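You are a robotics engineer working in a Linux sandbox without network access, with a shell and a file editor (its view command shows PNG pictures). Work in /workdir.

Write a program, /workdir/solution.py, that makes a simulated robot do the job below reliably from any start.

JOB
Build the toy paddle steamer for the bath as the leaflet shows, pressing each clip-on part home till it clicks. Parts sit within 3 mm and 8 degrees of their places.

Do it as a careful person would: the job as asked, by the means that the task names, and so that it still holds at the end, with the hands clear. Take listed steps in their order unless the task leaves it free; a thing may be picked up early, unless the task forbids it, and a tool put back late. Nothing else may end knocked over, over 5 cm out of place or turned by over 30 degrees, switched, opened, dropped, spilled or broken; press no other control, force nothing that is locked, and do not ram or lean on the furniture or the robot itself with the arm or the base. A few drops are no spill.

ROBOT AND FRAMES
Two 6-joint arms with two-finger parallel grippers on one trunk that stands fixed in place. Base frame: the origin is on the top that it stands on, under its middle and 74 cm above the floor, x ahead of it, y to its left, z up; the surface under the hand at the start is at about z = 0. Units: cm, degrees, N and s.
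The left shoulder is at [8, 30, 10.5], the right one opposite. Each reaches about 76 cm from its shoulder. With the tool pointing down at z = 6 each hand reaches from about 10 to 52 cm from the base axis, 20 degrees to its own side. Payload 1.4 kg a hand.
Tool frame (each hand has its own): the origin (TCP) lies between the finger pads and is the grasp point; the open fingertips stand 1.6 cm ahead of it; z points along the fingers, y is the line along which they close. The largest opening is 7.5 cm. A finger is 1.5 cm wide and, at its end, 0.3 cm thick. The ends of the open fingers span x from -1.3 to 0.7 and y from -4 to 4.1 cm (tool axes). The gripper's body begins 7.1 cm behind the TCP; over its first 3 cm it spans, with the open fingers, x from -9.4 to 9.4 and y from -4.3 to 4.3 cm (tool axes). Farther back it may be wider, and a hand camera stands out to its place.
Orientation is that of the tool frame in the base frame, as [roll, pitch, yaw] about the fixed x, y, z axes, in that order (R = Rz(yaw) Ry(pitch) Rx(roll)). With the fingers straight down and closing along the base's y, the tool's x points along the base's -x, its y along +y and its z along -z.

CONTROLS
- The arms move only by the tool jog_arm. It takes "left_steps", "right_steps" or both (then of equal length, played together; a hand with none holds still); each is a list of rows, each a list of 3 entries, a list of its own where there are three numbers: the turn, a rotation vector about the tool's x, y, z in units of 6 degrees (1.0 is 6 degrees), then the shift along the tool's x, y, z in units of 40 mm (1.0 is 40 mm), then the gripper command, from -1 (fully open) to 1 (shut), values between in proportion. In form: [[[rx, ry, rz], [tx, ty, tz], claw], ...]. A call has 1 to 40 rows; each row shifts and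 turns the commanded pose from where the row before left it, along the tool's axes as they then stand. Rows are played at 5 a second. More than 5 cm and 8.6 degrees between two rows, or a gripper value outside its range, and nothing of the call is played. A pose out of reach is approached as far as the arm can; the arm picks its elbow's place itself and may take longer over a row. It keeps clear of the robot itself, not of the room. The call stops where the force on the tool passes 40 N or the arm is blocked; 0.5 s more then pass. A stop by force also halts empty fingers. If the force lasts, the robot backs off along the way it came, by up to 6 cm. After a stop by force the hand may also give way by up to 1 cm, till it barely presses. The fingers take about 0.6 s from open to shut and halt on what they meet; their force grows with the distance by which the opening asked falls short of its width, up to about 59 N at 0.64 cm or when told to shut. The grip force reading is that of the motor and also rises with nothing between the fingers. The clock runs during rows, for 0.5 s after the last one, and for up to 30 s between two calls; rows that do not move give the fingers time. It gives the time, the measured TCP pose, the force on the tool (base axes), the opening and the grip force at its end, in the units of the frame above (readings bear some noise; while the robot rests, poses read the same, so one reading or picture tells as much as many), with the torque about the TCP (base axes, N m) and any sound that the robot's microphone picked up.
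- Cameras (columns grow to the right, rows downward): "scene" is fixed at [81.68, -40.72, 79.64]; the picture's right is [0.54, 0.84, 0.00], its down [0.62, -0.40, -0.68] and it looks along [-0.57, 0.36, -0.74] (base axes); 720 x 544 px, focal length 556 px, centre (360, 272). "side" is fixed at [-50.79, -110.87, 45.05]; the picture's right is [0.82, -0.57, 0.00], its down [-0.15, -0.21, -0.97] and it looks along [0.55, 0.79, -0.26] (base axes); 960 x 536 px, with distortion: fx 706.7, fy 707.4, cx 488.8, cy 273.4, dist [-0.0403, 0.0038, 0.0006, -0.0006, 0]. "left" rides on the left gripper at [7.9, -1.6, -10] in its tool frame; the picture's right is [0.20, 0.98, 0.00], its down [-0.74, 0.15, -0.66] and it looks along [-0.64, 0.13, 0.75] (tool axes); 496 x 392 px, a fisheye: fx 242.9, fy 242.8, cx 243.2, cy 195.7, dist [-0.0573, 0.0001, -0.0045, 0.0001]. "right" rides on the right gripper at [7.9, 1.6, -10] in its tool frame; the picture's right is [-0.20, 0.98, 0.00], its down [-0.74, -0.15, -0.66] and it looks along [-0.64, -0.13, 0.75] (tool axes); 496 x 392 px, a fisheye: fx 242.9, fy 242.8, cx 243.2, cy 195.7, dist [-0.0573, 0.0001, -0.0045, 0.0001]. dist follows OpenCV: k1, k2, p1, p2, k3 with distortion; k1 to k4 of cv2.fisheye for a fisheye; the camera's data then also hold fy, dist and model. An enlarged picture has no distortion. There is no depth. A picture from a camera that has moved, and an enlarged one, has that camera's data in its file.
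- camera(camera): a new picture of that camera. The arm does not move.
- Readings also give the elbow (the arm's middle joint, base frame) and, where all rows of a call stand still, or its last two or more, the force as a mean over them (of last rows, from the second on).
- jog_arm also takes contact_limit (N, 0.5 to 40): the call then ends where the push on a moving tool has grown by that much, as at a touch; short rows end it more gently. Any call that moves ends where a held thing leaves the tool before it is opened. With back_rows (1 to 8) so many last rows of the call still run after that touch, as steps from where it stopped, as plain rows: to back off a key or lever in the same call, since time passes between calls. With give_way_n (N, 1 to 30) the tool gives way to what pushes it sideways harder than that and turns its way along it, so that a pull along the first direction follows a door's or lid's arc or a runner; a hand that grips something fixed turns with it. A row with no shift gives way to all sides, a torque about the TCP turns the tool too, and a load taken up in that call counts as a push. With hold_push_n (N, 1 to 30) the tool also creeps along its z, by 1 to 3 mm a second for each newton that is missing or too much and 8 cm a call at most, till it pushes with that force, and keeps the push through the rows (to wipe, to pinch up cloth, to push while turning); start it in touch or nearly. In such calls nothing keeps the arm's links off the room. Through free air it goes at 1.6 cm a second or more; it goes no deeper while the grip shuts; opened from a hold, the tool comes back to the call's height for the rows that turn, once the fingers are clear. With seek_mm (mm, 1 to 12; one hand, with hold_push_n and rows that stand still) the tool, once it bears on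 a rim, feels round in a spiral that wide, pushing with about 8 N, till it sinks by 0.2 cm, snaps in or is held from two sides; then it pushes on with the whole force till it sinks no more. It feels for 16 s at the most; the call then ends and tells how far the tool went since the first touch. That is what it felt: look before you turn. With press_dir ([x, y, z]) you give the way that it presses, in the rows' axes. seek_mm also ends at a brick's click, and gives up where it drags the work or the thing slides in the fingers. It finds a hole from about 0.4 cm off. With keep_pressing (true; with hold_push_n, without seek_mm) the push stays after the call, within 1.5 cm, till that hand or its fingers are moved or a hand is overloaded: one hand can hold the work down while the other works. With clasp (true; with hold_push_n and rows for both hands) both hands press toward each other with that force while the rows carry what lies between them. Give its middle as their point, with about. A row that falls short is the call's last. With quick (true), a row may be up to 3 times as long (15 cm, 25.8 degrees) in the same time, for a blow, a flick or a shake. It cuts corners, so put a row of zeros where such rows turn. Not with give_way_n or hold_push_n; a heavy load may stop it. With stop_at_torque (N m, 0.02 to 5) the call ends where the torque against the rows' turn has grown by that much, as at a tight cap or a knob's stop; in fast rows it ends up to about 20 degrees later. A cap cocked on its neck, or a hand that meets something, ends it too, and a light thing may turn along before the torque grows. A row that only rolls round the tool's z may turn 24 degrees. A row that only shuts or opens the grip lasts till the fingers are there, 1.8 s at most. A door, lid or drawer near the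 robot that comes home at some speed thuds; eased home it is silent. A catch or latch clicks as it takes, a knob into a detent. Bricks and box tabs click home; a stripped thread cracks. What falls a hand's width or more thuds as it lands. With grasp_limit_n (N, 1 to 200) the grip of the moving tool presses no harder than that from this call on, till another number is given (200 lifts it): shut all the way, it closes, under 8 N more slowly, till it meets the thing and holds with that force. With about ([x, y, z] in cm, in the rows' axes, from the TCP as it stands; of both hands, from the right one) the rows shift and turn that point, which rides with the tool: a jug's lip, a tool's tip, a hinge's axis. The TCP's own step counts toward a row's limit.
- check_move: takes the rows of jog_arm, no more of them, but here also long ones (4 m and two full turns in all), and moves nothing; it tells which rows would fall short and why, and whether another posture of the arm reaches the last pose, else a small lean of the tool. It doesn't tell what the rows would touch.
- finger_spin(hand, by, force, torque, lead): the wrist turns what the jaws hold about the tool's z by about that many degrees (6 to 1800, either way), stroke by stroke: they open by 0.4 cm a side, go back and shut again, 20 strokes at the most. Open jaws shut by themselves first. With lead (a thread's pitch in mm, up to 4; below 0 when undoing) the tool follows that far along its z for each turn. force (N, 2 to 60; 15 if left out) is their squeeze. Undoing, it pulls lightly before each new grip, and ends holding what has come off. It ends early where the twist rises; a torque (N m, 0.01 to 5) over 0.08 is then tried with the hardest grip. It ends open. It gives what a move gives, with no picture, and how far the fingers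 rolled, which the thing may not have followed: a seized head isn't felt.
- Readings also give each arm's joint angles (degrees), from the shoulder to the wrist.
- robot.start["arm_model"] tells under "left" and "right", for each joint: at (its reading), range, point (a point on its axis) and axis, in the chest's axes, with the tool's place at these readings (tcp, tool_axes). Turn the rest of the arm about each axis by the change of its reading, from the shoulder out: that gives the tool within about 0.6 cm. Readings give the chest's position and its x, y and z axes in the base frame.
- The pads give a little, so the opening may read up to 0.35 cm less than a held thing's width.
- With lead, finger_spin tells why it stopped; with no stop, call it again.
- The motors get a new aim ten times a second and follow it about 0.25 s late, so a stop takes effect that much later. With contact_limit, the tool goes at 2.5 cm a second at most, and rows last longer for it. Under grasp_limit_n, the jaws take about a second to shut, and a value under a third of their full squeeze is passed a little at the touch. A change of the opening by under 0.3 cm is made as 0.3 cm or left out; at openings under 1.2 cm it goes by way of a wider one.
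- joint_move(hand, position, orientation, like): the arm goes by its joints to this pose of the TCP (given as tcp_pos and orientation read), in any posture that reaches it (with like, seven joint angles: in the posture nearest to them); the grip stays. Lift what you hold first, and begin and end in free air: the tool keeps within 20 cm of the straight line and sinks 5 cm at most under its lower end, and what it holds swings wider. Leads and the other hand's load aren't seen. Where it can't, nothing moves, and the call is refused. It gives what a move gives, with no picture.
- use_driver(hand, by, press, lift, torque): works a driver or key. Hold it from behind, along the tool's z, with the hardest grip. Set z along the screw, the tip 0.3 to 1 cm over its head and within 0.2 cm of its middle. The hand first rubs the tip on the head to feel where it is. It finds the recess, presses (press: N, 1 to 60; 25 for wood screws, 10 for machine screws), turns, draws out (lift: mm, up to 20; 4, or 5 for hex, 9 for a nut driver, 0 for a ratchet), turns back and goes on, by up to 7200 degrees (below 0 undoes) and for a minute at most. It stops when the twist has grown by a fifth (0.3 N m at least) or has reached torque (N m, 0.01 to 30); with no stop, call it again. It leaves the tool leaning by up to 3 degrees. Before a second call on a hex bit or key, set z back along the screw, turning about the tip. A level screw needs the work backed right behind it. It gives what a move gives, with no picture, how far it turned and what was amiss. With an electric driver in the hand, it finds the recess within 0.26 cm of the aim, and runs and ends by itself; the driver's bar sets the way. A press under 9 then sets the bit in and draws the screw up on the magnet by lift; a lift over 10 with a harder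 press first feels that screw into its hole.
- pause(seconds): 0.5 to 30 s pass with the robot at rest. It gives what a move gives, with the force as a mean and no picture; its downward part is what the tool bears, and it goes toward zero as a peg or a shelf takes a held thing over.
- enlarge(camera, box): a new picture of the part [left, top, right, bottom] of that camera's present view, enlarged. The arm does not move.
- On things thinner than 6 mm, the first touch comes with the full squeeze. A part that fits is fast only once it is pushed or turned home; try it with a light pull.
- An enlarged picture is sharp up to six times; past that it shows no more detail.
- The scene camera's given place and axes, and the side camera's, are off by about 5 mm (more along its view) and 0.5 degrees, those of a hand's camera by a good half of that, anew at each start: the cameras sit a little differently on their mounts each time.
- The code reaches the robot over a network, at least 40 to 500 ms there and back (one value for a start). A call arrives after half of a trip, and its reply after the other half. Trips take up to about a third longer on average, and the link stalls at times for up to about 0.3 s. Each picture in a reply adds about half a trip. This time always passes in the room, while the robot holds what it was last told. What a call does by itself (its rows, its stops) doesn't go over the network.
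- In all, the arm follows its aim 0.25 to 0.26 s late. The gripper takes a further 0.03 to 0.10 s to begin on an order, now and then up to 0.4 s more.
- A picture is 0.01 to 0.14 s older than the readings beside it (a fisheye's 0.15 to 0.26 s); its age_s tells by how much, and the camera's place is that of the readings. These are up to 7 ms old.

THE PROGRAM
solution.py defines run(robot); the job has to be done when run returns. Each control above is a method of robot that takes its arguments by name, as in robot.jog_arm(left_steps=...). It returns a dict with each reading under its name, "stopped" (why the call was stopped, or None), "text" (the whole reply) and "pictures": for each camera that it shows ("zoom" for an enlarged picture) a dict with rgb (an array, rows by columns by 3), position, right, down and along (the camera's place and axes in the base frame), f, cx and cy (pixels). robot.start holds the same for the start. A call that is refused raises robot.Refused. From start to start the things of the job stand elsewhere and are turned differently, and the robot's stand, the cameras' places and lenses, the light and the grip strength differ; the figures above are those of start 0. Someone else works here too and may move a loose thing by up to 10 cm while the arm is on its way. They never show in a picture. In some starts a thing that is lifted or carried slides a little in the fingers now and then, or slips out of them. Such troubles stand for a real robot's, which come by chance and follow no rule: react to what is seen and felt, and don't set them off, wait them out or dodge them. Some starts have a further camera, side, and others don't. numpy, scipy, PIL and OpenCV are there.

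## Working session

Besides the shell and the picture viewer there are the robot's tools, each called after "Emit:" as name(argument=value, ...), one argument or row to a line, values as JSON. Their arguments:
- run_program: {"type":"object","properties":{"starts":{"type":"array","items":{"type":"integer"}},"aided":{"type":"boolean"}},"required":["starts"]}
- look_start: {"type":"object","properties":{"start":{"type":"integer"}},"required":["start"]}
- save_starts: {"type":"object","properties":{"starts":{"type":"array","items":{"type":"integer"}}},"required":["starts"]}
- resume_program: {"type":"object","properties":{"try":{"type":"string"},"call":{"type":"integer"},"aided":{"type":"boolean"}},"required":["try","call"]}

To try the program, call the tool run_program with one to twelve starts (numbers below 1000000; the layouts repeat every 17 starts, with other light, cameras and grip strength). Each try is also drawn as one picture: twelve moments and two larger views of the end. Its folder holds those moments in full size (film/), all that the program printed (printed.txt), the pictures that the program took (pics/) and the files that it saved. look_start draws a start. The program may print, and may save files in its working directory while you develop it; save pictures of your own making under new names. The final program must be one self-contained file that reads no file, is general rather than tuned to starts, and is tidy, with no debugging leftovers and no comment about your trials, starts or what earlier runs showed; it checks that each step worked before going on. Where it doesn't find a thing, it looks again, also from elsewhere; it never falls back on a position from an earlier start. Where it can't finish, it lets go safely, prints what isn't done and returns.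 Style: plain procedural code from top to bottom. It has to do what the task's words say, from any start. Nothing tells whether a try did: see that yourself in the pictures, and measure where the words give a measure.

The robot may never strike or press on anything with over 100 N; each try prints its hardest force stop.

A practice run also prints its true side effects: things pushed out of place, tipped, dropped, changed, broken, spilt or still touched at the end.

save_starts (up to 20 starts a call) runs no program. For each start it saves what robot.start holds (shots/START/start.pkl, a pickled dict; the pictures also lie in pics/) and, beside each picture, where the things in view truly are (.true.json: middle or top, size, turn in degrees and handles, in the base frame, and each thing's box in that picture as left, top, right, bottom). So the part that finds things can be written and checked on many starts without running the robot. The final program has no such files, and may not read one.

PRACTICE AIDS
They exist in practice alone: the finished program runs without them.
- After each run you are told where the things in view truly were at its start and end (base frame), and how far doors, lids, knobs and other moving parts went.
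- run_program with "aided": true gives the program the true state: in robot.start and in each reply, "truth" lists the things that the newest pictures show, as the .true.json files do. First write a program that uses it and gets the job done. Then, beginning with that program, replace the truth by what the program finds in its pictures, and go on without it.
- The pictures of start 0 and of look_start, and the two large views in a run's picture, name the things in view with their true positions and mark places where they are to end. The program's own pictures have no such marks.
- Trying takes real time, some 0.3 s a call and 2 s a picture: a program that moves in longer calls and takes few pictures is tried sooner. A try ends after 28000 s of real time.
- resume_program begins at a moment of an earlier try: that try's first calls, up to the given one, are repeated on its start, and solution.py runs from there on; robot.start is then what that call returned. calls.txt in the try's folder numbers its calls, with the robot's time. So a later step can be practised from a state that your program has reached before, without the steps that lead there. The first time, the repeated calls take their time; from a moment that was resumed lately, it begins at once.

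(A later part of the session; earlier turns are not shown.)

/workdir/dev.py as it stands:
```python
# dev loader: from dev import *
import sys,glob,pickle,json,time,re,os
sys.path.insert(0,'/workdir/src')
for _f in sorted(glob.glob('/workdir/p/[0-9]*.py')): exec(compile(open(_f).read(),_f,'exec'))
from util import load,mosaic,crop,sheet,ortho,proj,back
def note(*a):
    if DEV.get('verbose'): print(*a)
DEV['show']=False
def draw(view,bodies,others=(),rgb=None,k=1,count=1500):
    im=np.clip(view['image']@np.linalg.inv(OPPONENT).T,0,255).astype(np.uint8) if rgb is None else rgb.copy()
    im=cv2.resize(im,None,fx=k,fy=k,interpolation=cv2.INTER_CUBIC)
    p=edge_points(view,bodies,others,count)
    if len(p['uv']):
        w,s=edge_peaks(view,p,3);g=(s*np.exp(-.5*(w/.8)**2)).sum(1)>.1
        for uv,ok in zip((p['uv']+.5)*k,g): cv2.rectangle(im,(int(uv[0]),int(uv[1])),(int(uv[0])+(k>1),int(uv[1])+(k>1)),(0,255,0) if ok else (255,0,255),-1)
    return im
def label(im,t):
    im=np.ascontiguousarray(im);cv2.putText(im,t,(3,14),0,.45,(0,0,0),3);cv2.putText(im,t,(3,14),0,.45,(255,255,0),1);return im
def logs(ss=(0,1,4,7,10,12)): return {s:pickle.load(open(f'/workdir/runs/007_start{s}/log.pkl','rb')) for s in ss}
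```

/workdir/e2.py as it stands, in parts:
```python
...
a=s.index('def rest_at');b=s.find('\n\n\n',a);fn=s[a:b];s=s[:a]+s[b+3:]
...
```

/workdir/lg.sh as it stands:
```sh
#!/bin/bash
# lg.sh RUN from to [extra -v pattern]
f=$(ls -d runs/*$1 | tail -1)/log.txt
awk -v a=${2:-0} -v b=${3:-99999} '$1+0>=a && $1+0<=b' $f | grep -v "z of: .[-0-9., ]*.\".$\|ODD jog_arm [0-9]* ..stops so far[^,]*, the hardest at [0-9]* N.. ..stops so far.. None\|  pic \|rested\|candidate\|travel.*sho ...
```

```bash
cd /workdir && W=190 ./lg.sh 035_start436 320 1050 'down \|locate\|off \[\|hover\|allowed\|settled\|align\|press ' | head -150
```

```text
 322.0 #213 refit motor support 0.77 n 673 [-0.21 0.64 0.11] [-0.04 -0.08 0. ]
 322.0 #213 IS ON? motor 0.77 free 0.77 colour 0.47 [-0.15 0.48 0.16] [-0.06 -0.08 -0.01] True False
 322.0 #213 RESULT motor True fast False 0
 322.0 #213 saved w01.pkl call 213
 322.0 #213 STEP 1 ballast rss ['204432', '185156']
 330.2 #217 refit ballast support 0.75 n 315 [5.44 -3.48 -0.69] [0.18 0.16 -0.77]
 330.2 #218 ballast sides [(0.88, -0.02), (0.67, 0.01), (0.85, -1.0)] [0.06 0.14 0.99]
 330.2 #219 refit ballast support 0.88 n 352 [2.88 -2.38 0.13] [-0.02 -0.16 -1.8 ]
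 330.2 #219 plan ballast take 0.73 (best 0.73) put 0.67 total 7.51 (seat best 1.68) h 0 g 378 2.58 end 176 244 [31.31 25.27 2.19] 0.00
 345.3 #225 refit knob support 0.83 n 444 [1.72 -0.54 0.29] [0.14 -0.03 -0.07]
 345.3 #226 refit ballast support 0.79 n 486 [-4.54 3.75 -0.25] [0.06 0.1 -0.33]
 350.0 #228 refit ballast support 0.73 n 750 [-0.75 0.43 -0.91] [-0.02 0.02 -0.08]
 354.6 #231 at grasp [-0.03 0.09 -0.07] [0. 1.1 1.8]
 357.5 #233 closed gap 2.55 width 2.58 58.50 [-0.7 1.1 2.1]
 358.8 #235 refit ballast support 0.70 n 589 [1.85 0.73 0.85] [0.02 0.11 -0.03]
 358.8 #235 grip off plan [-1.47 -0.71 -0.88] [-0. 0.03 -0.09]
 358.8 #235 suited turn 0.03 gap 0.30 free 31.1
 367.4 #239 refit ring support 0.82 n 713 [2.3 -0.1 -0.01] [0.05 0.02 -0.02]
 367.4 #240 refit ballast support 0.68 n 590 [-1.28 0.24 0.05] [-0. -0.05 -0.07]
 367.4 #240 suited turn 0.05 gap 0.30 free 31.1
 382.4 #251 refit ballast support 0.66 n 581 [0.14 -0.86 -0.67] [0.19 -0.11 -0.13]
 391.5 #255 refit ballast support 0.70 n 420 [0.46 -6.38 -0.79] [0.07 0.04 -1.46]
 391.5 #256 ballast sides [(0.8, 0.0), (0.6, 0.06), (0.57, 1.0)] [0.04 0.01 1. ]
 391.5 #257 refit ballast support 0.72 n 357 [-7.71 0.63 -0.44] [-0.09 -0.28 -1.61]
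 391.5 #257 plan ballast take 1.31 (best 0.90) put 1.16 total 5.79 (seat best 1.68) h 0 g 435 2.58 end 5 82 [32.1 7.1 0.9] 1.00
 407.3 #263 refit flag support 0.83 n 466 [0.21 -0.29 -0.01] [0.04 -0.04 0.1 ]
 407.3 #264 refit ballast support 0.80 n 335 [6.16 10.3 -0.38] [0.11 0.16 -1.22]
 417.4 #268 refit ballast support 0.72 n 422 [1.54 -6.06 -0.27] [-0.09 -0.2 -1.83]
 417.4 #269 ballast sides [(0.88, 0.03), (0.68, -0.01), (0.85, 1.0)] [0.06 0.03 1. ]
 417.4 #270 refit ballast support 0.77 n 369 [1.45 0.72 0.09] [-0.1 -0.08 -1.04]
 417.4 #270 plan ballast take 1.12 (best 0.71) put 1.17 total 5.60 (seat best 1.68) h 0 g 183 2.58 end 5 82 [32.1 7.1 0.9] 1.00
 429.0 #276 refit flag support 0.79 n 573 [-0.36 -0.52 0.04] [0.01 -0.01 -0. ]
 429.0 #277 refit ballast support 0.81 n 335 [-6.24 -2.53 0.4 ] [-0.1 -0.15 -1.18]
 433.5 #279 refit ballast support 0.81 n 472 [2.88 0.81 -0.2 ] [-0.07 0.12 -0.35]
 438.3 #282 at grasp [0.05 0.02 0.07] [0.2 -0.7 1.1]
 441.1 #284 closed gap 2.55 width 2.58 57.90 [0.7 2.9 0.9]
 442.4 #286 refit ballast support 0.80 n 301 [-3.87 -2.27 0.06] [-0.09 -0.07 -0.83]
 442.4 #286 grip off plan [2.39 3.07 1.8 ] [-0.48 0.09 0.77]
 442.4 #286 suited turn 0.07 gap 0.30 free 28.7
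 452.4 #290 refit ring support 0.79 n 627 [0.34 -0.1 -0. ] [0.08 -0.15 -0.01]
 452.4 #291 refit ballast support 0.80 n 357 [0.89 4.95 0.67] [-0.85 -0.01 -0.07]
 452.4 #291 suited turn 0.15 gap -0.88 free 24.4
 452.4 #291 PUT BACK ballast 0.22
 463.0 #295 refit ballast support 0.72 n 329 [0.7 -3.79 0.32] [0.13 -0.05 -0.42]
 463.0 #295 suited turn 0.07 gap 0.30 free 33.1
 478.6 #307 refit ballast support 0.80 n 552 [0.13 1.78 -0.53] [-0.33 -0.49 -0.53]
 488.7 #311 refit ballast support 0.88 n 304 [1.72 -2.85 -1.06] [-0.62 -0.24 -1.79]
 488.7 #312 ballast sides [(0.88, -0.06), (0.68, -1.0), (0.76, -0.0)] [0.06 0.02 1. ]
 488.7 #313 refit ballast support 0.88 n 348 [0.11 -0.02 0. ] [-0.2 -0.08 -1.79]
 488.7 #313 plan ballast take 0.74 (best 0.74) put 0.68 total 7.53 (seat best 1.68) h 0 g 371 2.58 end 176 244 [31.31 25.27 2.19] 0.00
 508.4 #319 refit ring support 0.75 n 585 [0.17 -0.24 -0. ] [-0.03 -0.04 0.04]
 508.4 #320 refit ballast support 0.65 n 483 [-1.88 -0.61 1.06] [-0.19 -0.11 -0.32]
 513.1 #322 refit ballast support 0.67 n 750 [1.34 -2.13 -0.7 ] [-0.09 -0.12 -0.25]
 517.9 #325 at grasp [-0.01 -0.06 0.01] [0.1 0. 1.2]
 521.0 #327 closed gap 2.55 width 2.58 58.50 [1.2 -0.3 4.1]
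 522.2 #329 refit ballast support 0.66 n 525 [-0.78 -1.28 0.98] [-0.26 -0.21 -0.4 ]
 522.2 #329 grip off plan [-1.35 1.05 -0.91] [-0.2 0.04 0.35]
 522.2 #329 suited turn 0.03 gap 0.30 free 30.1
 529.1 #333 refit ring support 0.80 n 717 [2.13 0.01 -0.1 ] [0.02 0.03 0.03]
 529.1 #334 refit ballast support 0.65 n 547 [-1.91 1.5 -0.33] [-0.03 -0.04 -0.05]
 529.1 #334 suited turn 0.02 gap 0.30 free 31.7
 544.6 #345 refit ballast support 0.65 n 726 [2.16 0.6 -1.43] [0.21 -0.12 -0.16]
 553.9 #349 refit ballast support 0.72 n 437 [1.59 -5.92 -0.23] [-0.06 0.11 -1.74]
 553.9 #350 ballast sides [(0.79, 0.01), (0.58, 0.09), (0.57, 1.0)] [0.05 0.02 1. ]
 553.9 #351 refit ballast support 0.77 n 429 [-0.97 2.78 -0.12] [-0.17 -0.06 -1.16]
 553.9 #351 plan ballast take 1.19 (best 0.76) put 1.16 total 5.67 (seat best 1.68) h 0 g 435 2.58 end 5 82 [32.1 7.1 0.9] 1.00
 565.6 #357 refit flag support 0.80 n 567 [-0.17 -0.22 -0.05] [-0. 0.02 0.01]
 565.6 #358 refit ballast support 0.76 n 336 [-4.09 -6.75 0.16] [0.18 -0.14 -1.06]
 570.5 #360 refit ballast support 0.79 n 452 [4.44 6.17 0.1 ] [-0.21 0.02 -1.04]
 575.3 #363 at grasp [0.07 -0. 0.04] [-0.8 0.8 1.5]
 578.0 #365 closed gap 2.55 width 2.58 58.30 [-3.1 -0.5 -0.7]
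 579.4 #367 refit ballast support 0.67 n 513 [2.12 -1.98 -0.27] [-0.04 0.11 -0.58]
 579.4 #367 grip off plan [0.98 -2.74 1.31] [-0.42 0.1 0.38]
 579.4 #367 suited turn 0.06 gap 0.30 free 32.0
 589.1 #371 refit ring support 0.79 n 640 [0.12 -0.09 -0. ] [0.13 0.01 -0.12]
 589.1 #372 refit ballast support 0.77 n 387 [2. 11.13 1.61] [-0.62 0.01 -0.15]
 589.1 #372 suited turn 0.15 gap -1.05 free 22.4
 589.1 #372 PUT BACK ballast 0.22
 600.0 #376 refit ballast support 0.63 n 575 [-3.83 -1.84 0.22] [-0.1 -0.01 -0.63]
 600.0 #376 suited turn 0.07 gap 0.30 free 30.5
 615.2 #388 refit ballast support 0.67 n 580 [3.9 -6.33 -0.59] [0.2 0.58 -0.4 ]
 625.4 #392 refit ballast support 0.76 n 339 [1.7 8.65 1.52] [-0.19 0.1 -1.5 ]
 625.4 #393 ballast sides [(0.79, 0.02), (0.78, -1.0), (0.63, 0.04)] [-0.11 0.01 0.99]
 625.4 #394 refit ballast support 0.72 n 482 [-8.15 0.2 -0.23] [0.18 -0.13 -1.74]
 625.4 #394 plan ballast take 0.69 (best 0.68) put 0.67 total 7.46 (seat best 1.68) h 0 g 378 2.58 end 176 244 [31.31 25.27 2.19] 0.00
 640.7 #400 refit ballast support 0.71 n 484 [8.65 0.81 0.76] [0.09 -0.08 -0.32]
 644.8 #402 refit ballast support 0.67 n 651 [0.55 -1.91 0.95] [0.06 -0.12 -0.29]
 650.7 #406 at grasp [-0.02 -0. -0.1 ] [-0.6 0.6 2.9]
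 653.5 #408 closed gap 2.55 width 2.58 57.70 [-1. 0.5 1.3]
 654.8 #410 refit ballast support 0.59 n 593 [0.2 0.13 0.41] [-0. -0.06 -0.06]
 654.8 #410 grip off plan [0.13 0.32 -0.4 ] [-0.02 -0.01 -0.08]
 654.8 #410 suited turn 0.01 gap 0.30 free 32.2
 660.2 #414 refit ring support 0.81 n 713 [-0.09 0.1 -0.09] [-0.05 -0.01 -0.01]
 660.2 #415 refit ballast support 0.66 n 576 [-1.9 -0.56 0.69] [-0. -0.2 -0.17]
 660.2 #415 suited turn 0.03 gap 0.30 free 31.3
 674.2 #425 refit ballast support 0.64 n 578 [0.6 -0.72 -0.94] [0.16 -0.2 -0.23]
 683.6 #429 refit ballast support 0.71 n 450 [1.57 -6.24 -0.59] [0.02 -0.03 -1.72]
 683.6 #430 ballast sides [(0.88, 0.02), (0.56, -0.06), (0.85, 1.0)] [0.04 0.02 1. ]
 683.6 #431 refit ballast support 0.65 n 363 [4.61 -0.86 -0.13] [-0.1 0.02 -0.93]
 683.6 #431 plan ballast take 1.10 (best 0.68) put 1.16 total 5.58 (seat best 1.68) h 0 g 435 2.58 end 5 82 [32.1 7.1 0.9] 1.00
 694.9 #437 refit flag support 0.79 n 575 [0.01 -0.23 0.04] [0.01 -0. 0.04]
 694.9 #438 refit ballast support 0.87 n 346 [2.37 2.52 0.03] [-0.18 -0.06 -0.92]
 699.4 #440 refit ballast support 0.56 n 665 [-7.19 21.59 0.14] [-0.59 -0.1 -0.88]
 704.0 #444 refit ballast support 0.74 n 303 [1.07 -8.47 0.13] [0.01 -0.17 -1.85]
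 704.0 #445 ballast sides [(0.72, 0.11), (0.52, -0.14), (0.53, 0.97)] [0.06 0.03 1. ]
 704.0 #446 refit ballast support 0.71 n 346 [0.13 0.5 -0.04] [-0.12 -0.14 -1.69]
 704.0 #446 NO PLAN ballast
 709.0 #450 refit flag support 0.79 n 530 [0. -0.8 -0.01] [-0.04 0.01 -0.06]
 709.0 #451 identify [30.81 24.14 2.49] [('ballast', '0.53')]
 709.0 #452 refit ballast support 0.74 n 349 [70.23 -21.22 7.32] [0.05 -0.46 -1.5 ]
 714.2 #455 refit ballast support 0.70 n 306 [-3.66 -6.46 0.06] [0.27 -0.28 -1.63]
 714.2 #456 ballast sides [(0.85, 0.12), (0.74, -0.98), (0.45, 0.24)] [-0.1 0.07 0.99]
 714.2 #457 refit ballast support 0.69 n 374 [-3.61 -2.36 -0.15] [0.2 -0.28 -1.62]
 714.2 #457 NO PLAN ballast
 725.5 #461 refit flag support 0.86 n 486 [-0.05 0.03 0.15] [0.05 -0.02 -0.25]
 725.5 #462 identify [31.42 23.97 2.6 ] [('ballast', '0.57')]
 725.5 #463 refit ballast support 0.71 n 642 [0. -0.03 0.25] [0.31 -0.21 -0.6 ]
 734.2 #466 refit ballast support 0.74 n 309 [-5.61 -10.62 0.82] [0.16 -0.26 -1.31]
 734.2 #467 ballast sides [(0.72, -0.07), (0.34, 0.12), (0.76, -1.0)] [0.06 0.14 0.99]
 734.2 #468 refit ballast support 0.64 n 403 [-1.25 -2.65 0.32] [-0.03 -0.11 -1.28]
 734.2 #468 plan ballast take 0.77 (best 0.77) put 0.68 total 4.67 (seat best 1.68) h 0 g 0 2.58 end 68 82 [19.1 11.1 0. ] 1.00
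 747.5 #474 refit flag support 0.81 n 474 [-0.12 -0.63 -0.44] [0.09 -0.09 0.05]
 747.5 #475 refit ballast support 0.62 n 449 [6. 10.15 -0.78] [0.71 -0.02 -1.17]
 755.3 #479 refit ballast support 0.75 n 387 [3.61 9.99 -0.31] [-0.63 -0.08 -1.66]
 755.3 #480 ballast sides [(0.84, -1.0), (0.53, -0.17), (0.85, 0.02)] [0.08 0.09 0.99]
 755.3 #481 refit ballast support 0.85 n 369 [-1.72 -7.78 0.02] [0.11 -0.08 -1.2 ]
 755.3 #481 plan ballast take 0.98 (best 0.69) put 0.88 total 5.07 (seat best 1.68) h 0 g 441 2.58 end 67 82 [19.1 11.1 0. ] 1.00
 766.9 #487 refit flag support 0.79 n 573 [-0.02 -0.17 -0.05] [0.05 -0.03 0.07]
 766.9 #488 refit ballast support 0.74 n 342 [-6.55 -5.47 0.5 ] [0.05 -0.17 -1.07]
 771.6 #490 refit ballast support 0.74 n 609 [1.42 -0.87 0.07] [-0.1 -0.04 -0.82]
 775.8 #494 refit ballast support 0.60 n 363 [0.51 -3.25 0.3 ] [-0.1 -0.19 -1.72]
 775.8 #495 ballast sides [(0.88, 0.03), (0.51, -0.0), (0.85, 1.0)] [0.05 0.04 1. ]
 775.8 #496 refit ballast support 0.65 n 367 [5.19 -0.94 -0.04] [0. 0.01 -1.01]
 775.8 #496 plan ballast take 0.94 (best 0.68) put 0.88 total 5.03 (seat best 1.68) h 0 g 945 2.58 end 67 82 [19.1 11.1 0. ] 1.00
 787.4 #502 refit flag support 0.80 n 574 [0.13 -0.27 0.04] [-0. 0.03 0.05]
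 787.4 #503 refit ballast support 0.76 n 338 [-7.83 -5.02 0.22] [-0.04 -0.22 -1.11]
 792.9 #507 refit ballast support 0.66 n 446 [2.25 -3.02 -0.11] [-0.23 -0.04 -1.64]
 792.9 #508 ballast sides [(0.88, 0.02), (0.67, -0.0), (0.71, 1.0)] [0.06 0.03 1. ]
 792.9 #509 refit ballast support 0.74 n 361 [-8.76 -3.82 0.55] [-0.07 -0.32 -1.47]
 792.9 #509 plan ballast take 1.14 (best 0.70) put 1.17 total 5.62 (seat best 1.68) h 0 g 183 2.58 end 5 82 [32.1 7.1 0.9] 1.00
 804.3 #515 refit flag support 0.80 n 577 [-0.1 -0.3 -0.03] [0.01 0.02 0.03]
 804.3 #516 refit ballast support 0.68 n 472 [-9.86 -0.87 0.03] [-0.12 -0.08 -0.93]
 809.0 #518 refit ballast support 0.76 n 448 [-2.6 -6.56 0.43] [-0.03 -0.04 -1.03]
 813.9 #521 at grasp [0.04 -0.05 -0.02] [-0.7 1.3 2.6]
 817.0 #523 closed gap 2.55 width 2.58 58.20 [1.5 2.3 1.1]
 818.2 #525 refit ballast support 0.86 n 285 [-10.99 -0.17 0.23] [-0.13 -0.32 -1.11]
 818.2 #525 grip off plan [1.96 11.04 1.12] [-0.44 0.08 1.04]
 818.2 #525 suited turn 0.20 gap -1.68 free 22.3
 818.2 #525 PUT BACK ballast 0.16
 830.4 #529 refit ballast support 0.81 n 516 [-8.67 10.86 -0.02] [-0.23 -0.2 0.23]
```

```bash
cd /workdir && cat kd.py; ls runs/035_start436/k | grep ballast | head -70 | tr '\n' ' '; python - <<'E'
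import cv2,glob,numpy as np
fs=sorted(glob.glob('runs/035_start436/d/*ballast*'))[1:21]
ims=[cv2.resize(cv2.imread(f),(360,360)) for f in fs]
for f,i in zip(fs,ims): cv2.putText(i,f.split('/')[-1][:3],(5,20),0,0.7,(0,255,255),2)
cv2.imwrite('v/a.jpg',np.vstack([np.hstack(ims[k:k+5]) for k in range(0,20,5)]))
E
```

```text
from dev import *
def loadk(f):
    d=pickle.load(open(f,'rb'));rgb=cv2.imdecode(d['png'],1);d['rgb']=rgb;d['file']=f
    v=d['view'];v['image']=cv2.GaussianBlur(rgb.astype(np.float32),(0,0),.7)@OPPONENT.T
    d['others']=[(FINGERS[n] if n in (1,-1) else PALM if n=='palm' else SHAPES[n],T) for n,T in d['others']]
    return d
def dumps(pat,run='025'): return sorted(glob.glob(f'/workdir/runs/{run}_start*/k/*_{pat}.pkl'))
def first_after_pick(f):
    n=int(os.path.basename(f)[:3]);p=glob.glob(os.path.dirname(f)+'/%03d_*'%(n-1));return bool(p) and '_at_' in p[0] and p[0].split('_')[-1]==f.split('_')[-1]
022_at_ballast.pkl 023_at_ballast.pkl 025_at_ballast.pkl 026_at_ballast.pkl 027_hand_ballast.pkl 029_hand_ballast.pkl 030_at_ballast.pkl 031_at_ballast.pkl 032_at_ballast.pkl 034_at_ballast.pkl 035_at_ballast.pkl 036_at_ballast.pkl 038_at_ballast.pkl 039_at_ballast.pkl 040_hand_ballast.pkl 042_hand_ballast.pkl 043_hand_ballast.pkl 044_at_ballast.pkl 045_at_ballast.pkl 046_at_ballast.pkl 048_at_ballast.pkl 049_at_ballast.pkl 050_hand_ballast.pkl 052_hand_ballast.pkl 053_at_ballast.pkl 054_at_ballast.pkl 055_at_ballast.pkl 057_at_ballast.pkl 058_at_ballast.pkl 059_hand_ballast.pkl 061_hand_ballast.pkl 062_hand_ballast.pkl 063_at_ballast.pkl 064_at_ballast.pkl 065_at_ballast.pkl 066_at_ballast.pkl 067_at_ballast.pkl 068_hand_ballast.pkl 070_hand_ballast.pkl 071_at_ballast.pkl 072_at_ballast.pkl 073_at_ballast.pkl 075_at_ballast.pkl 076_at_ballast.pkl 077_at_ballast.pkl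 078_at_ballast.pkl 080_at_ballast.pkl 081_at_ballast.pkl 082_at_ballast.pkl 084_at_ballast.pkl 085_at_ballast.pkl 086_at_ballast.pkl 088_at_ballast.pkl 089_at_ballast.pkl 090_at_ballast.pkl 092_at_ballast.pkl 093_at_ballast.pkl 094_at_ballast.pkl 095_at_ballast.pkl 097_at_ballast.pkl 098_at_ballast.pkl 099_at_ballast.pkl 101_at_ballast.pkl 102_at_ballast.pkl 103_hand_ballast.pkl 104_hand_ballast.pkl 105_hand_ballast.pkl 107_hand_ballast.pkl 108_at_ballast.pkl 109_at_ballast.pkl 
```

View /workdir/v/a.jpg

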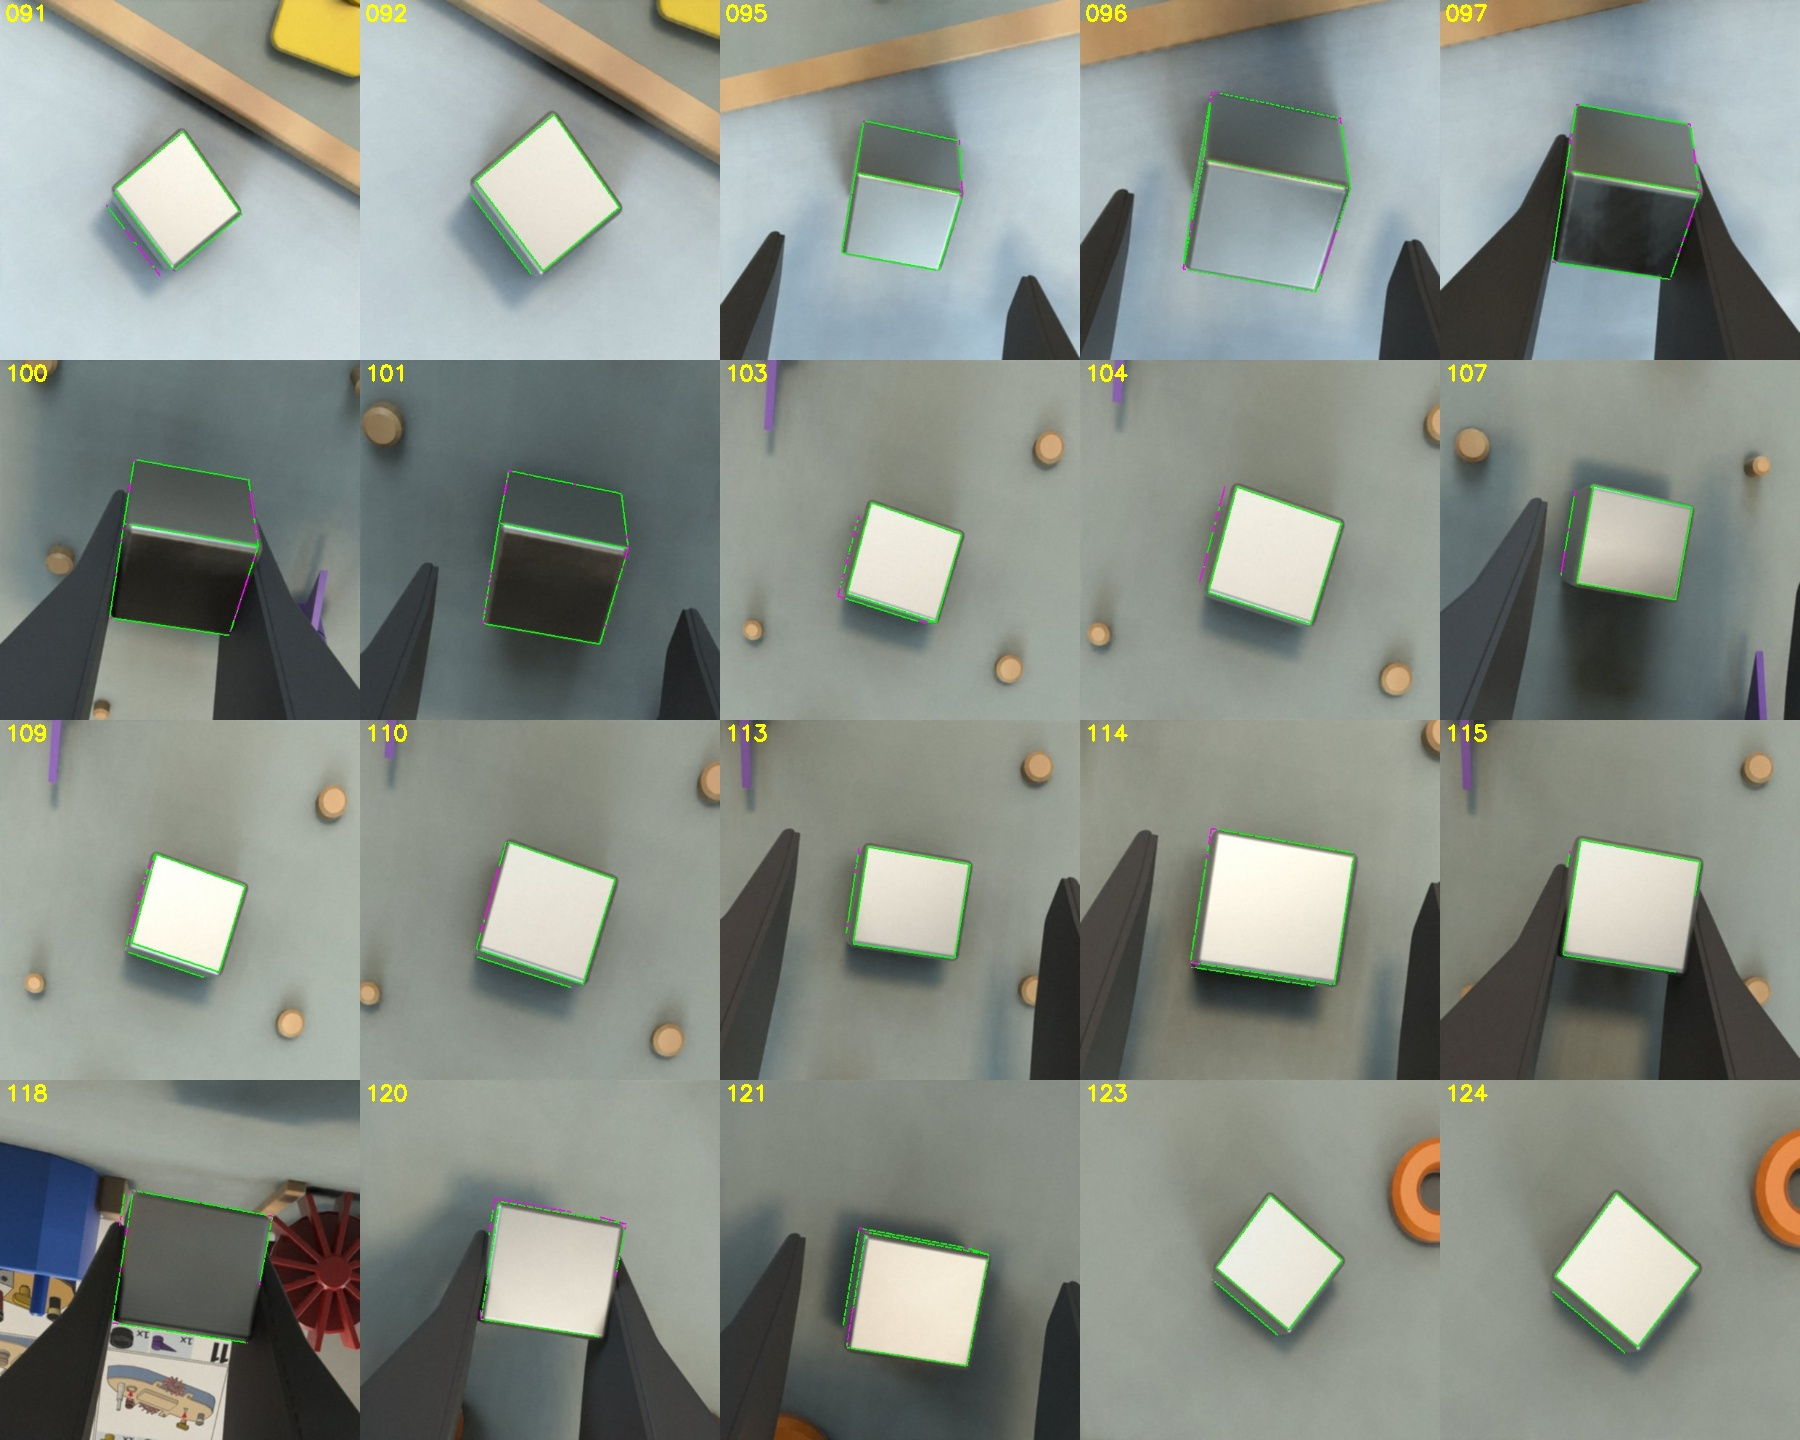

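```bash
cd /workdir && cat p/10_mesh.py p/30_fit.py; cat p/85_dev.py
```

```text
# ---------------------------------------------------------------- meshes

COLOURS = ("none", "blue", "green", "steel", "white", "red", "tan", "black", "cream", "brown", "yellow", "teal",
           "orange", "purple", "glass", "wood", "mat", "hand")


def lathe(profile, colours, n=28):
    """A solid of revolution; the profile (radius, height) runs up its outside."""
    a = np.arange(n) * 2 * np.pi / n
    colours = [colours] * len(profile) if isinstance(colours, str) else colours
    V, rings, F, C = [], [], [], []
    for k, (r, z) in enumerate(profile):
        if k and profile[k] == profile[0]:
            rings.append(rings[0])
        elif r == 0:
            rings.append([len(V)] * n)
            V.append((0, 0, z))
        else:
            rings.append(list(range(len(V), len(V) + n)))
            V.extend(zip(1.004 * r * np.cos(a), 1.004 * r * np.sin(a), [z] * n))
    for low, high, colour in zip(rings, rings[1:], colours):
        for i in range(n):
            for f in ((low[i - 1], low[i], high[i]), (low[i - 1], high[i], high[i - 1])):
                if len(set(f)) == 3:
                    F.append(f)
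                    C.append(COLOURS.index(colour))
    return np.array(V, float), np.array(F), np.array(C)


def convex(points, colour):
    V = np.array(points, float)
    hull = ConvexHull(V)
    F = hull.simplices.copy()
    flipped = (np.cross(V[F[:, 1]] - V[F[:, 0]], V[F[:, 2]] - V[F[:, 0]]) * hull.equations[:, :3]).sum(1) < 0
    F[flipped] = F[flipped, ::-1]
    return V, F, np.full(len(F), COLOURS.index(colour))


def prism(outline, z0, z1, colour):
    return convex([(x, y, z) for z in (z0, z1) for x, y in outline], colour)


def slab(outline, y0, y1, colour):
    return convex([(x, y, z) for y in (y0, y1) for x, z in outline], colour)


def box(x0, x1, y0, y1, z0, z1, colour, bevel=0):
    arcs = unit([(u, v, 5 - u - v) for u in range(6) for v in range(6 - u)]) if bevel else np.ones((1, 3))
    corners = [(x + i * bevel * u, y + j * bevel * v, z + k * bevel * w)
               for x, i in ((x0, 1), (x1, -1)) for y, j in ((y0, 1), (y1, -1)) for z, k in ((z0, 1), (z1, -1))
               for u, v, w in 1 - arcs]
    return convex(corners, colour)


def pin(x, y, r, z0, z1, colour, chamfer=0.08):
    return put(lathe([(0, z0), (r, z0), (r, z1 - chamfer), (r - chamfer, z1), (0, z1)], colour, 20), shift(x, y, 0))


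def patch(outline, colour):
    """A flat mark that faces up; its outline runs counter-clockwise."""
    n = len(outline)
    return (np.array([(x, y, 0.003) for x, y in outline]), np.array([(0, i, i + 1) for i in range(1, n - 1)]),
            np.full(n - 2, COLOURS.index(colour)))


def spot(r, colour):
    return patch([(r * np.cos(a), r * np.sin(a)) for a in np.arange(20) * np.pi / 10], colour)


def oblong(w, h, colour):
    return patch([(-w / 2, -h / 2), (w / 2, -h / 2), (w / 2, h / 2), (-w / 2, h / 2)], colour)


def put(solid, T):
    return apply(T, solid[0]), solid[1], solid[2]


def twice(*solids):
    """The solids and their copies turned half round z."""
    return [put(s, pose(rz(a))) for s in solids for a in (0, 180)]


def mirrored(*solids):
    """The solids and their mirror images across y = 0."""
    return list(solids) + [(V * [1, -1, 1], F[:, ::-1], C) for V, F, C in solids]


def mesh(solids):
    """Joins solids and lists their edges, each with the faces on its two sides."""
    starts = np.cumsum([0] + [len(s[0]) for s in solids])
    V = np.vstack([s[0] for s in solids])
    F = np.vstack([s[1] + k for s, k in zip(solids, starts)])
    C = np.concatenate([s[2] for s in solids])
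    cross = np.cross(V[F[:, 1]] - V[F[:, 0]], V[F[:, 2]] - V[F[:, 0]])
    N = unit(cross)
    sides = {}
    for k, (a, b, c) in enumerate(F.tolist()):
        for edge in ((a, b), (b, c), (c, a)):
            sides.setdefault((min(edge), max(edge)), []).append(k)
    E, EF = np.array(list(sides)), np.array([(f[0], f[-1]) for f in sides.values()])
    bend = (N[EF[:, 0]] * N[EF[:, 1]]).sum(1)
    sharp = (bend < 0.94) | (C[EF[:, 0]] != C[EF[:, 1]]) | (EF[:, 0] == EF[:, 1])
    keep = sharp | (bend < 0.9999)
    middle = (V.min(0) + V.max(0)) / 2
    return dict(V=V, F=F, C=C, N=N, area=norm(cross) / 2, E=E[keep], EF=EF[keep], sharp=sharp[keep],
                middle=middle, radius=norm(V - middle).max())


# ---------------------------------------------------------------- fitting shapes to pictures

OPPONENT = np.array([[0.577, 0.577, 0.577], [1.06, -1.06, 0], [0.61, 0.61, -1.22]], np.float32)


def make_view(picture, camera):
    """A pinhole picture, ready for fitting, with its camera's pose."""
    rgb = cv2.GaussianBlur(picture["rgb"].astype(np.float32), (0, 0), 0.7)
    return dict(T=camera, f=picture["f"], c=np.array([picture["cx"], picture["cy"]]) - 0.5, image=rgb @ OPPONENT.T,
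                size=np.array(rgb.shape[1::-1]))


def given_camera(picture):
    u, _, vt = np.linalg.svd(np.array([picture["right"], picture["down"], picture["along"]]).T)
    return pose(u @ vt, picture["position"])


def pixels(view, X):
    """Where points in the camera's frame fall in the picture."""
    return view["f"] * X[..., :2] / np.maximum(X[..., 2:], 0.3) + view["c"]


def project(view, points):
    return pixels(view, apply(inv(view["T"]), points))


def rays(view, uv):
    uv = np.asarray(uv, float)
    return np.concatenate([(uv - view["c"]) / view["f"], np.ones(uv.shape[:-1] + (1,))], -1)


def in_picture(view, uv, margin=2):
    return ((uv > margin) & (uv < view["size"] - 1 - margin)).all(-1)


def cast(view, bodies, uv):
    """The depth, colour and normal of what the bodies (mesh, pose) show at the pixels uv."""
    n = len(uv)
    depth, colour, normal = np.full(n, 1e3), np.full(n, -1), np.zeros((n, 3))
    to_camera, ray = inv(view["T"]), rays(view, uv)
    for shape, T in bodies if n else ():
        M = to_camera @ T
        centre = apply(M, shape["middle"])
        near = np.flatnonzero(norm(np.cross(unit(ray), centre)) < shape["radius"])
        if not len(near) or centre[2] < -shape["radius"]:
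            continue
        X, N = apply(M, shape["V"]), shape["N"] @ M[:3, :3].T
        offset = (N * X[shape["F"][:, 0]]).sum(1)
        faces = np.flatnonzero((offset < 0) & (X[shape["F"], 2].max(1) > 0.3))
        corners = X[shape["F"][faces]]
        flat = pixels(view, corners)
        cut = corners[:, :, 2].min(1, keepdims=True) < 0.3
        low = np.where(cut, -1e6, flat.min(1)).astype(np.float32)
        high = np.where(cut, 1e6, flat.max(1)).astype(np.float32)
        u, v = uv[near].astype(np.float32).T[:, :, None]
        i, j = np.nonzero((u >= low[:, 0]) & (u <= high[:, 0]) & (v >= low[:, 1]) & (v <= high[:, 1]))
        i = near[i]
        hit = (np.einsum("nkc,nc->nk", np.cross(corners, corners[:, [1, 2, 0]])[j], ray[i]) <= 0).all(1)
        i, j = i[hit], faces[j[hit]]
        z = offset[j] / np.minimum((N[j] * ray[i]).sum(1), -1e-12)
        np.minimum.at(depth, i, z)
        first = z <= depth[i]
        colour[i[first]], normal[i[first]] = shape["C"][j[first]], N[j[first]]
    return depth, colour, normal


def edge_points(view, bodies, others, count):
    """About count points on the visible edges of the bodies, which the others may hide."""
    to_camera, ends, names = inv(view["T"]), [], []
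    for k, (shape, T) in enumerate(bodies):
        M = to_camera @ T
        facing = (shape["N"] * (shape["V"][shape["F"][:, 0]] - inv(M)[:3, 3])).sum(1) < 0
        a, b = facing[shape["EF"]].T
        chosen = np.flatnonzero((a != b) | (a & shape["sharp"]))
        ends.append(apply(M, shape["V"][shape["E"][chosen]]))
        names.append(np.c_[np.full(len(chosen), k), chosen])
    ends, names = np.vstack(ends), np.vstack(names)
    length = norm(ends[:, 1] - ends[:, 0])
    step = view["f"] * length / np.maximum(ends[:, :, 2].mean(1), 5.0)
    total = np.r_[0, np.cumsum(step)]
    at = np.arange(1.0, total[-1], 2.0)
    e = np.searchsorted(total, at) - 1
    t = (at - total[e]) / step[e]
    X = ends[e, 0] + t[:, None] * (ends[e, 1] - ends[e, 0])
    seen = np.flatnonzero(in_picture(view, pixels(view, X)) & (X[:, 2] > 2))
    seen = seen[np.unique(np.linspace(0, len(seen) - 1, min(len(seen), int(1.5 * count))).astype(int))]
    e, t, X = e[seen], t[seen], X[seen]
    uv = pixels(view, X)
    along = pixels(view, X + 0.01 * unit(ends[e, 1] - ends[e, 0])) - uv
    across = unit(along)[:, ::-1] * [1, -1]
    sides = cast(view, list(bodies) + list(others), np.vstack([uv - 0.04 * across, uv + 0.04 * across]))
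    depth, colour, normal = (s.reshape((2, len(uv)) + s.shape[1:]) for s in sides)
    outline = (np.abs(depth[0] - depth[1]) > 0.1) | (colour[0] != colour[1])
    keep = ((np.abs(depth.min(0) - X[:, 2]) < 0.04) & (outline | ((normal[0] * normal[1]).sum(1) < 0.94))
            & (norm(along) * X[:, 2] > 0.002 * view["f"]))
    return dict(X=apply(view["T"], X[keep]), uv=uv[keep], across=across[keep], colour=colour.T[keep],
                behind=(depth > X[:, 2] + 0.1).T[keep], border=(colour[0] != colour[1])[keep], name=names[e[keep]],
                t=t[keep])


def sample(image, uv):
    uv = uv.astype(np.float32)
    return cv2.remap(image, uv[..., 0], uv[..., 1], cv2.INTER_LINEAR, borderMode=cv2.BORDER_REPLICATE)


def edge_peaks(view, points, reach):
    """The steps in colour on a line across each edge point: their offsets in pixels and their strengths, 0 to 1."""
    offsets = np.arange(-reach - 2, reach + 3)
    line = points["uv"][:, None] + offsets[:, None] * points["across"][:, None]
    along = 1.5 * points["across"][:, None, ::-1] * [1, -1]
    profile = sum(sample(view["image"], line + k * along) for k in (-1, 0, 1)) / 3
    slope = norm(profile[:, 2:] - profile[:, :-2]) / 2
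    a, b, c = slope[:, :-2], slope[:, 1:-1], slope[:, 2:]
    contrast = b / (0.012 * profile[:, 2:-2, 0] + 1.5)
    strength = np.where((b > a) & (b >= c) & in_picture(view, line[:, 2:-2]), contrast ** 2 / (contrast ** 2 + 4), 0)
    strength *= 0.25 + 0.75 * b / (b.max(1, keepdims=True) + 1e-6)
    where = offsets[2:-2] + 0.5 * (a - c) / np.minimum(a - 2 * b + c, -1e-6)
    best = np.argsort(-strength, 1)[:, :4]
    return np.take_along_axis(where, best, 1), np.take_along_axis(strength, best, 1)


def sensitivity(view, points, pivot):
    """How far each edge point moves across its edge, in pixels, for a turn about the pivot and a shift."""
    X, n = apply(inv(view["T"]), points["X"]), points["across"]
    g = (view["f"] / X[:, 2:] * np.c_[n, -(n * X[:, :2]).sum(1) / X[:, 2]]) @ view["T"][:3, :3].T
    return np.c_[np.cross(points["X"] - pivot, g), g]


def spread(turn, move):
    """The information matrix of a pose known to within these degrees and cm."""
    return np.diag(np.r_[np.radians(np.broadcast_to(turn, 3)), np.broadcast_to(move, 3)] ** -2.0)


def match(J, where, strength, d, sigma):
    """Soft pairing of model edges with steps in the picture: the weight and the aim of each edge point."""
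    w = strength * np.exp(-0.5 * ((where - (J @ d)[:, None]) / sigma) ** 2)
    total = w.sum(1)
    return total / (total + 0.12), (w * where).sum(1) / (total + 1e-12)


def fit(view, pieces, T, prior, reach, others=(), pivot=None, mean=None, count=300, rounds=3):
    """Fits a body of pieces (mesh, pose in the body) to the view, from T on, searching reach cm round its edges.

    The prior is the information matrix of the pose mean (else T), taken about the body's point pivot.
    """
    pivot = apply(pieces[0][1], pieces[0][0]["middle"]) if pivot is None else pivot
    mean = T if mean is None else mean
    result = dict(T=T, support=0.0, points=0, data=0 * prior)
    for k in range(rounds):
        centre, points = apply(T, pivot), edge_points(view, [(shape, T @ M) for shape, M in pieces], others, count)
        if len(points["uv"]) < 8:
            break
        scale = view["f"] / np.median(apply(inv(view["T"]), points["X"])[:, 2])
        px = int(np.clip(reach * scale / 2.5 ** k, 3, 40))
        J, (where, strength) = sensitivity(view, points, centre), edge_peaks(view, points, px)
        off, d = difference(T, mean, pivot), np.zeros(6)
        for share in (0.6, 0.45, 0.33, 0.25, 0.18, 0.13, 0.1):
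            sigma = max(share * px, 0.8)
            w, aim = match(J, where, strength, d, sigma)
            JW = J.T * (w / sigma ** 2)
            d = np.linalg.solve(JW @ J + prior, JW @ aim - prior @ off)
        T = nudge(T, d, centre)
        w, worth = match(J, where, strength, d, 0.8)[0], np.where(points["border"], 1.0, 0.4)
        result = dict(T=T, support=w @ worth / worth.sum(), points=len(w), data=JW @ J)
    return result


def slide(view, bodies, others, reach, count=150):
    """The shift across the line of sight, of reach cm at most, that lays the bodies' edges best on the picture's."""
    points = edge_points(view, bodies, others, count)
    if len(points["uv"]) < 8:
        return np.zeros(3)
    scale = view["f"] / np.median(apply(inv(view["T"]), points["X"])[:, 2])
    k = min(1.0, 12 / (reach * scale))
    gx, gy = edge_field(cv2.resize(view["image"], None, fx=k, fy=k, interpolation=cv2.INTER_AREA))
    grid = np.stack(np.meshgrid(*[np.arange(-12, 13) * reach * scale * k / 12] * 2), -1).reshape(-1, 2)
    uv = ((points["uv"] + 0.5) * k - 0.5)[:, None] + grid
    double = (points["across"] @ [1, 1j]) ** 2
    score = np.maximum(sample(gx, uv) * double.real[:, None] + sample(gy, uv) * double.imag[:, None], 0).mean(0)
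    best = np.argmax(score * (1 - 0.15 * (norm(grid) / (reach * scale * k)) ** 2))
    return view["T"][:3, :2] @ grid[best] / (k * scale)


def edge_field(image):
    """The picture's edges as vectors at twice their normals' angle, up to 1 long."""
    dx, dy = cv2.Sobel(image, -1, 1, 0, scale=0.125), cv2.Sobel(image, -1, 0, 1, scale=0.125)
    xx, yy, xy = (dx * dx).sum(2), (dy * dy).sum(2), (dx * dy).sum(2)
    scale = xx + yy + (0.025 * image[:, :, 0] + 2.5) ** 2
    return (xx - yy) / scale, 2 * xy / scale


import pickle
np.set_printoptions(precision=2, suppress=True, linewidth=200)
DEV = dict(n=0, world=None, t0=time.time(), show=True)


def note(*a):
    w = DEV["world"]
    t = max(arm["reply"]["time_s"] for arm in w["arms"].values()) if w else 0
    with open("log.txt", "a") as f:
        print("%6.1f #%d c%.0f" % (t, DEV.get("call", 0), time.process_time()), *["%.2f" % x if isinstance(x, float) else x for x in a], file=f)


def rss():


def show(tag, view, bodies, others=()):
    if not DEV["show"]:
        return
    im = np.clip(view["image"] @ np.linalg.inv(OPPONENT).T, 0, 255).astype(np.uint8)
    if len(bodies):
        p = edge_points(view, bodies, others, 400)
        if len(p["uv"]):
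            w, s = edge_peaks(view, p, 3)
            for uv, ok in zip(p["uv"] + .5, (s * np.exp(-.5 * (w / .8) ** 2)).sum(1) > .1):
                cv2.rectangle(im, (int(uv[0]), int(uv[1])), (int(uv[0]) + 1, int(uv[1]) + 1), (0, 255, 0) if ok else (255, 0, 255), -1)
    DEV["n"] += 1
    os.makedirs("d", exist_ok=True)
    cv2.imwrite("d/%03d_%s.jpg" % (DEV["n"], tag), im[:, :, ::-1], [cv2.IMWRITE_JPEG_QUALITY, 85])
    note("   pic", DEV["n"], tag)


def keep(tag, view, others=(), **data):
    names = {id(s): k for k, s in SHAPES.items()}; names.update({id(FINGERS[1]): 1, id(FINGERS[-1]): -1, id(PALM): "palm"})
    os.makedirs("k", exist_ok=True); DEV["k"] = DEV.get("k", 0) + 1
    pickle.dump(dict(data, png=cv2.imencode(".png", DEV["rgb"])[1], view={k: v for k, v in view.items() if k != "image"}, call=DEV.get("call"),
                     others=[(names[id(s)], T) for s, T in others]), open("k/%03d_%s.pkl" % (DEV["k"], tag), "wb"))


def save(world, name="world.pkl"):
    robot = world["robot"]; world["call"] = DEV.get("call", 0); note("saved", name, "call", world["call"])
    for a in list(world["arms"].values()) + [world]: a["robot"] = None
    pickle.dump(world, open(name, "wb"))
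    for a in list(world["arms"].values()) + [world]: a["robot"] = robot


def restore(robot, path):
    world = DEV["world"] = pickle.load(open(path, "rb"))
    world["robot"] = robot; robot.n = world.get("call", 0); world.setdefault("snap", 0); world.setdefault("pop", 0); world["ground"] = fixed_heights(world)
    for a in world["arms"].values(): a["robot"] = robot; a["world"] = world; a.setdefault("adrift", False)
    for p in world["parts"]: p.setdefault("moves", 0); p.setdefault("last", None); p.setdefault("searches", 0); p.setdefault("fast", p["seated"] and p["kind"] in CLIPS); p["failed"] = 0
    return world


class Spy:
    """Logs what is unusual in the replies and keeps the truth."""
    KNOWN = ("tcp_pos", "orientation", "wrist_", "finger_gap", "gripper_force", "joint", "elbow", "chest", "time_s", "of its own", "mean force", "stops so far")

    def __init__(self, robot):
        self.robot, self.start, self.Refused, self.n = robot, robot.start, robot.Refused, 0

    def __getattr__(self, name):
        def call(**k):
            r = getattr(self.robot, name)(**k)
            self.n += 1; DEV["call"] = self.n
            if self.n > DEV.get("limit", 1e9) or os.path.exists("/workdir/STOP") or os.path.exists("STOP"): raise RuntimeError("dev limit")
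            if "truth" in r: DEV["truth"] = r["truth"]
            odd = [l[:230] for l in r["text"].splitlines() if l.strip() and not l.startswith(("truth", "picture", "left_", "right_", "chest", "time_s", "stops so far")) and not any(x in l for x in ("cy of its own", "mean force", "joints allow")) and name != "check_move"]
            if odd: note("ODD", name, self.n, odd)
            return r
        return call


def portrait(world):
    point = apply(world["boat"], [0, 0, 8])
    for arm in world["arms"].values():
        q = gaze(arm, point, 32, 48, 0, 0, 15)
        if leeway(arm, q) > 0:
            make_way(world, arm); travel(world, arm, q, 0)
            view = hand_view(arm, point, 16)
            cv2.imwrite("end_%s.jpg" % arm["hand"], DEV["rgb"][:, :, ::-1])
```

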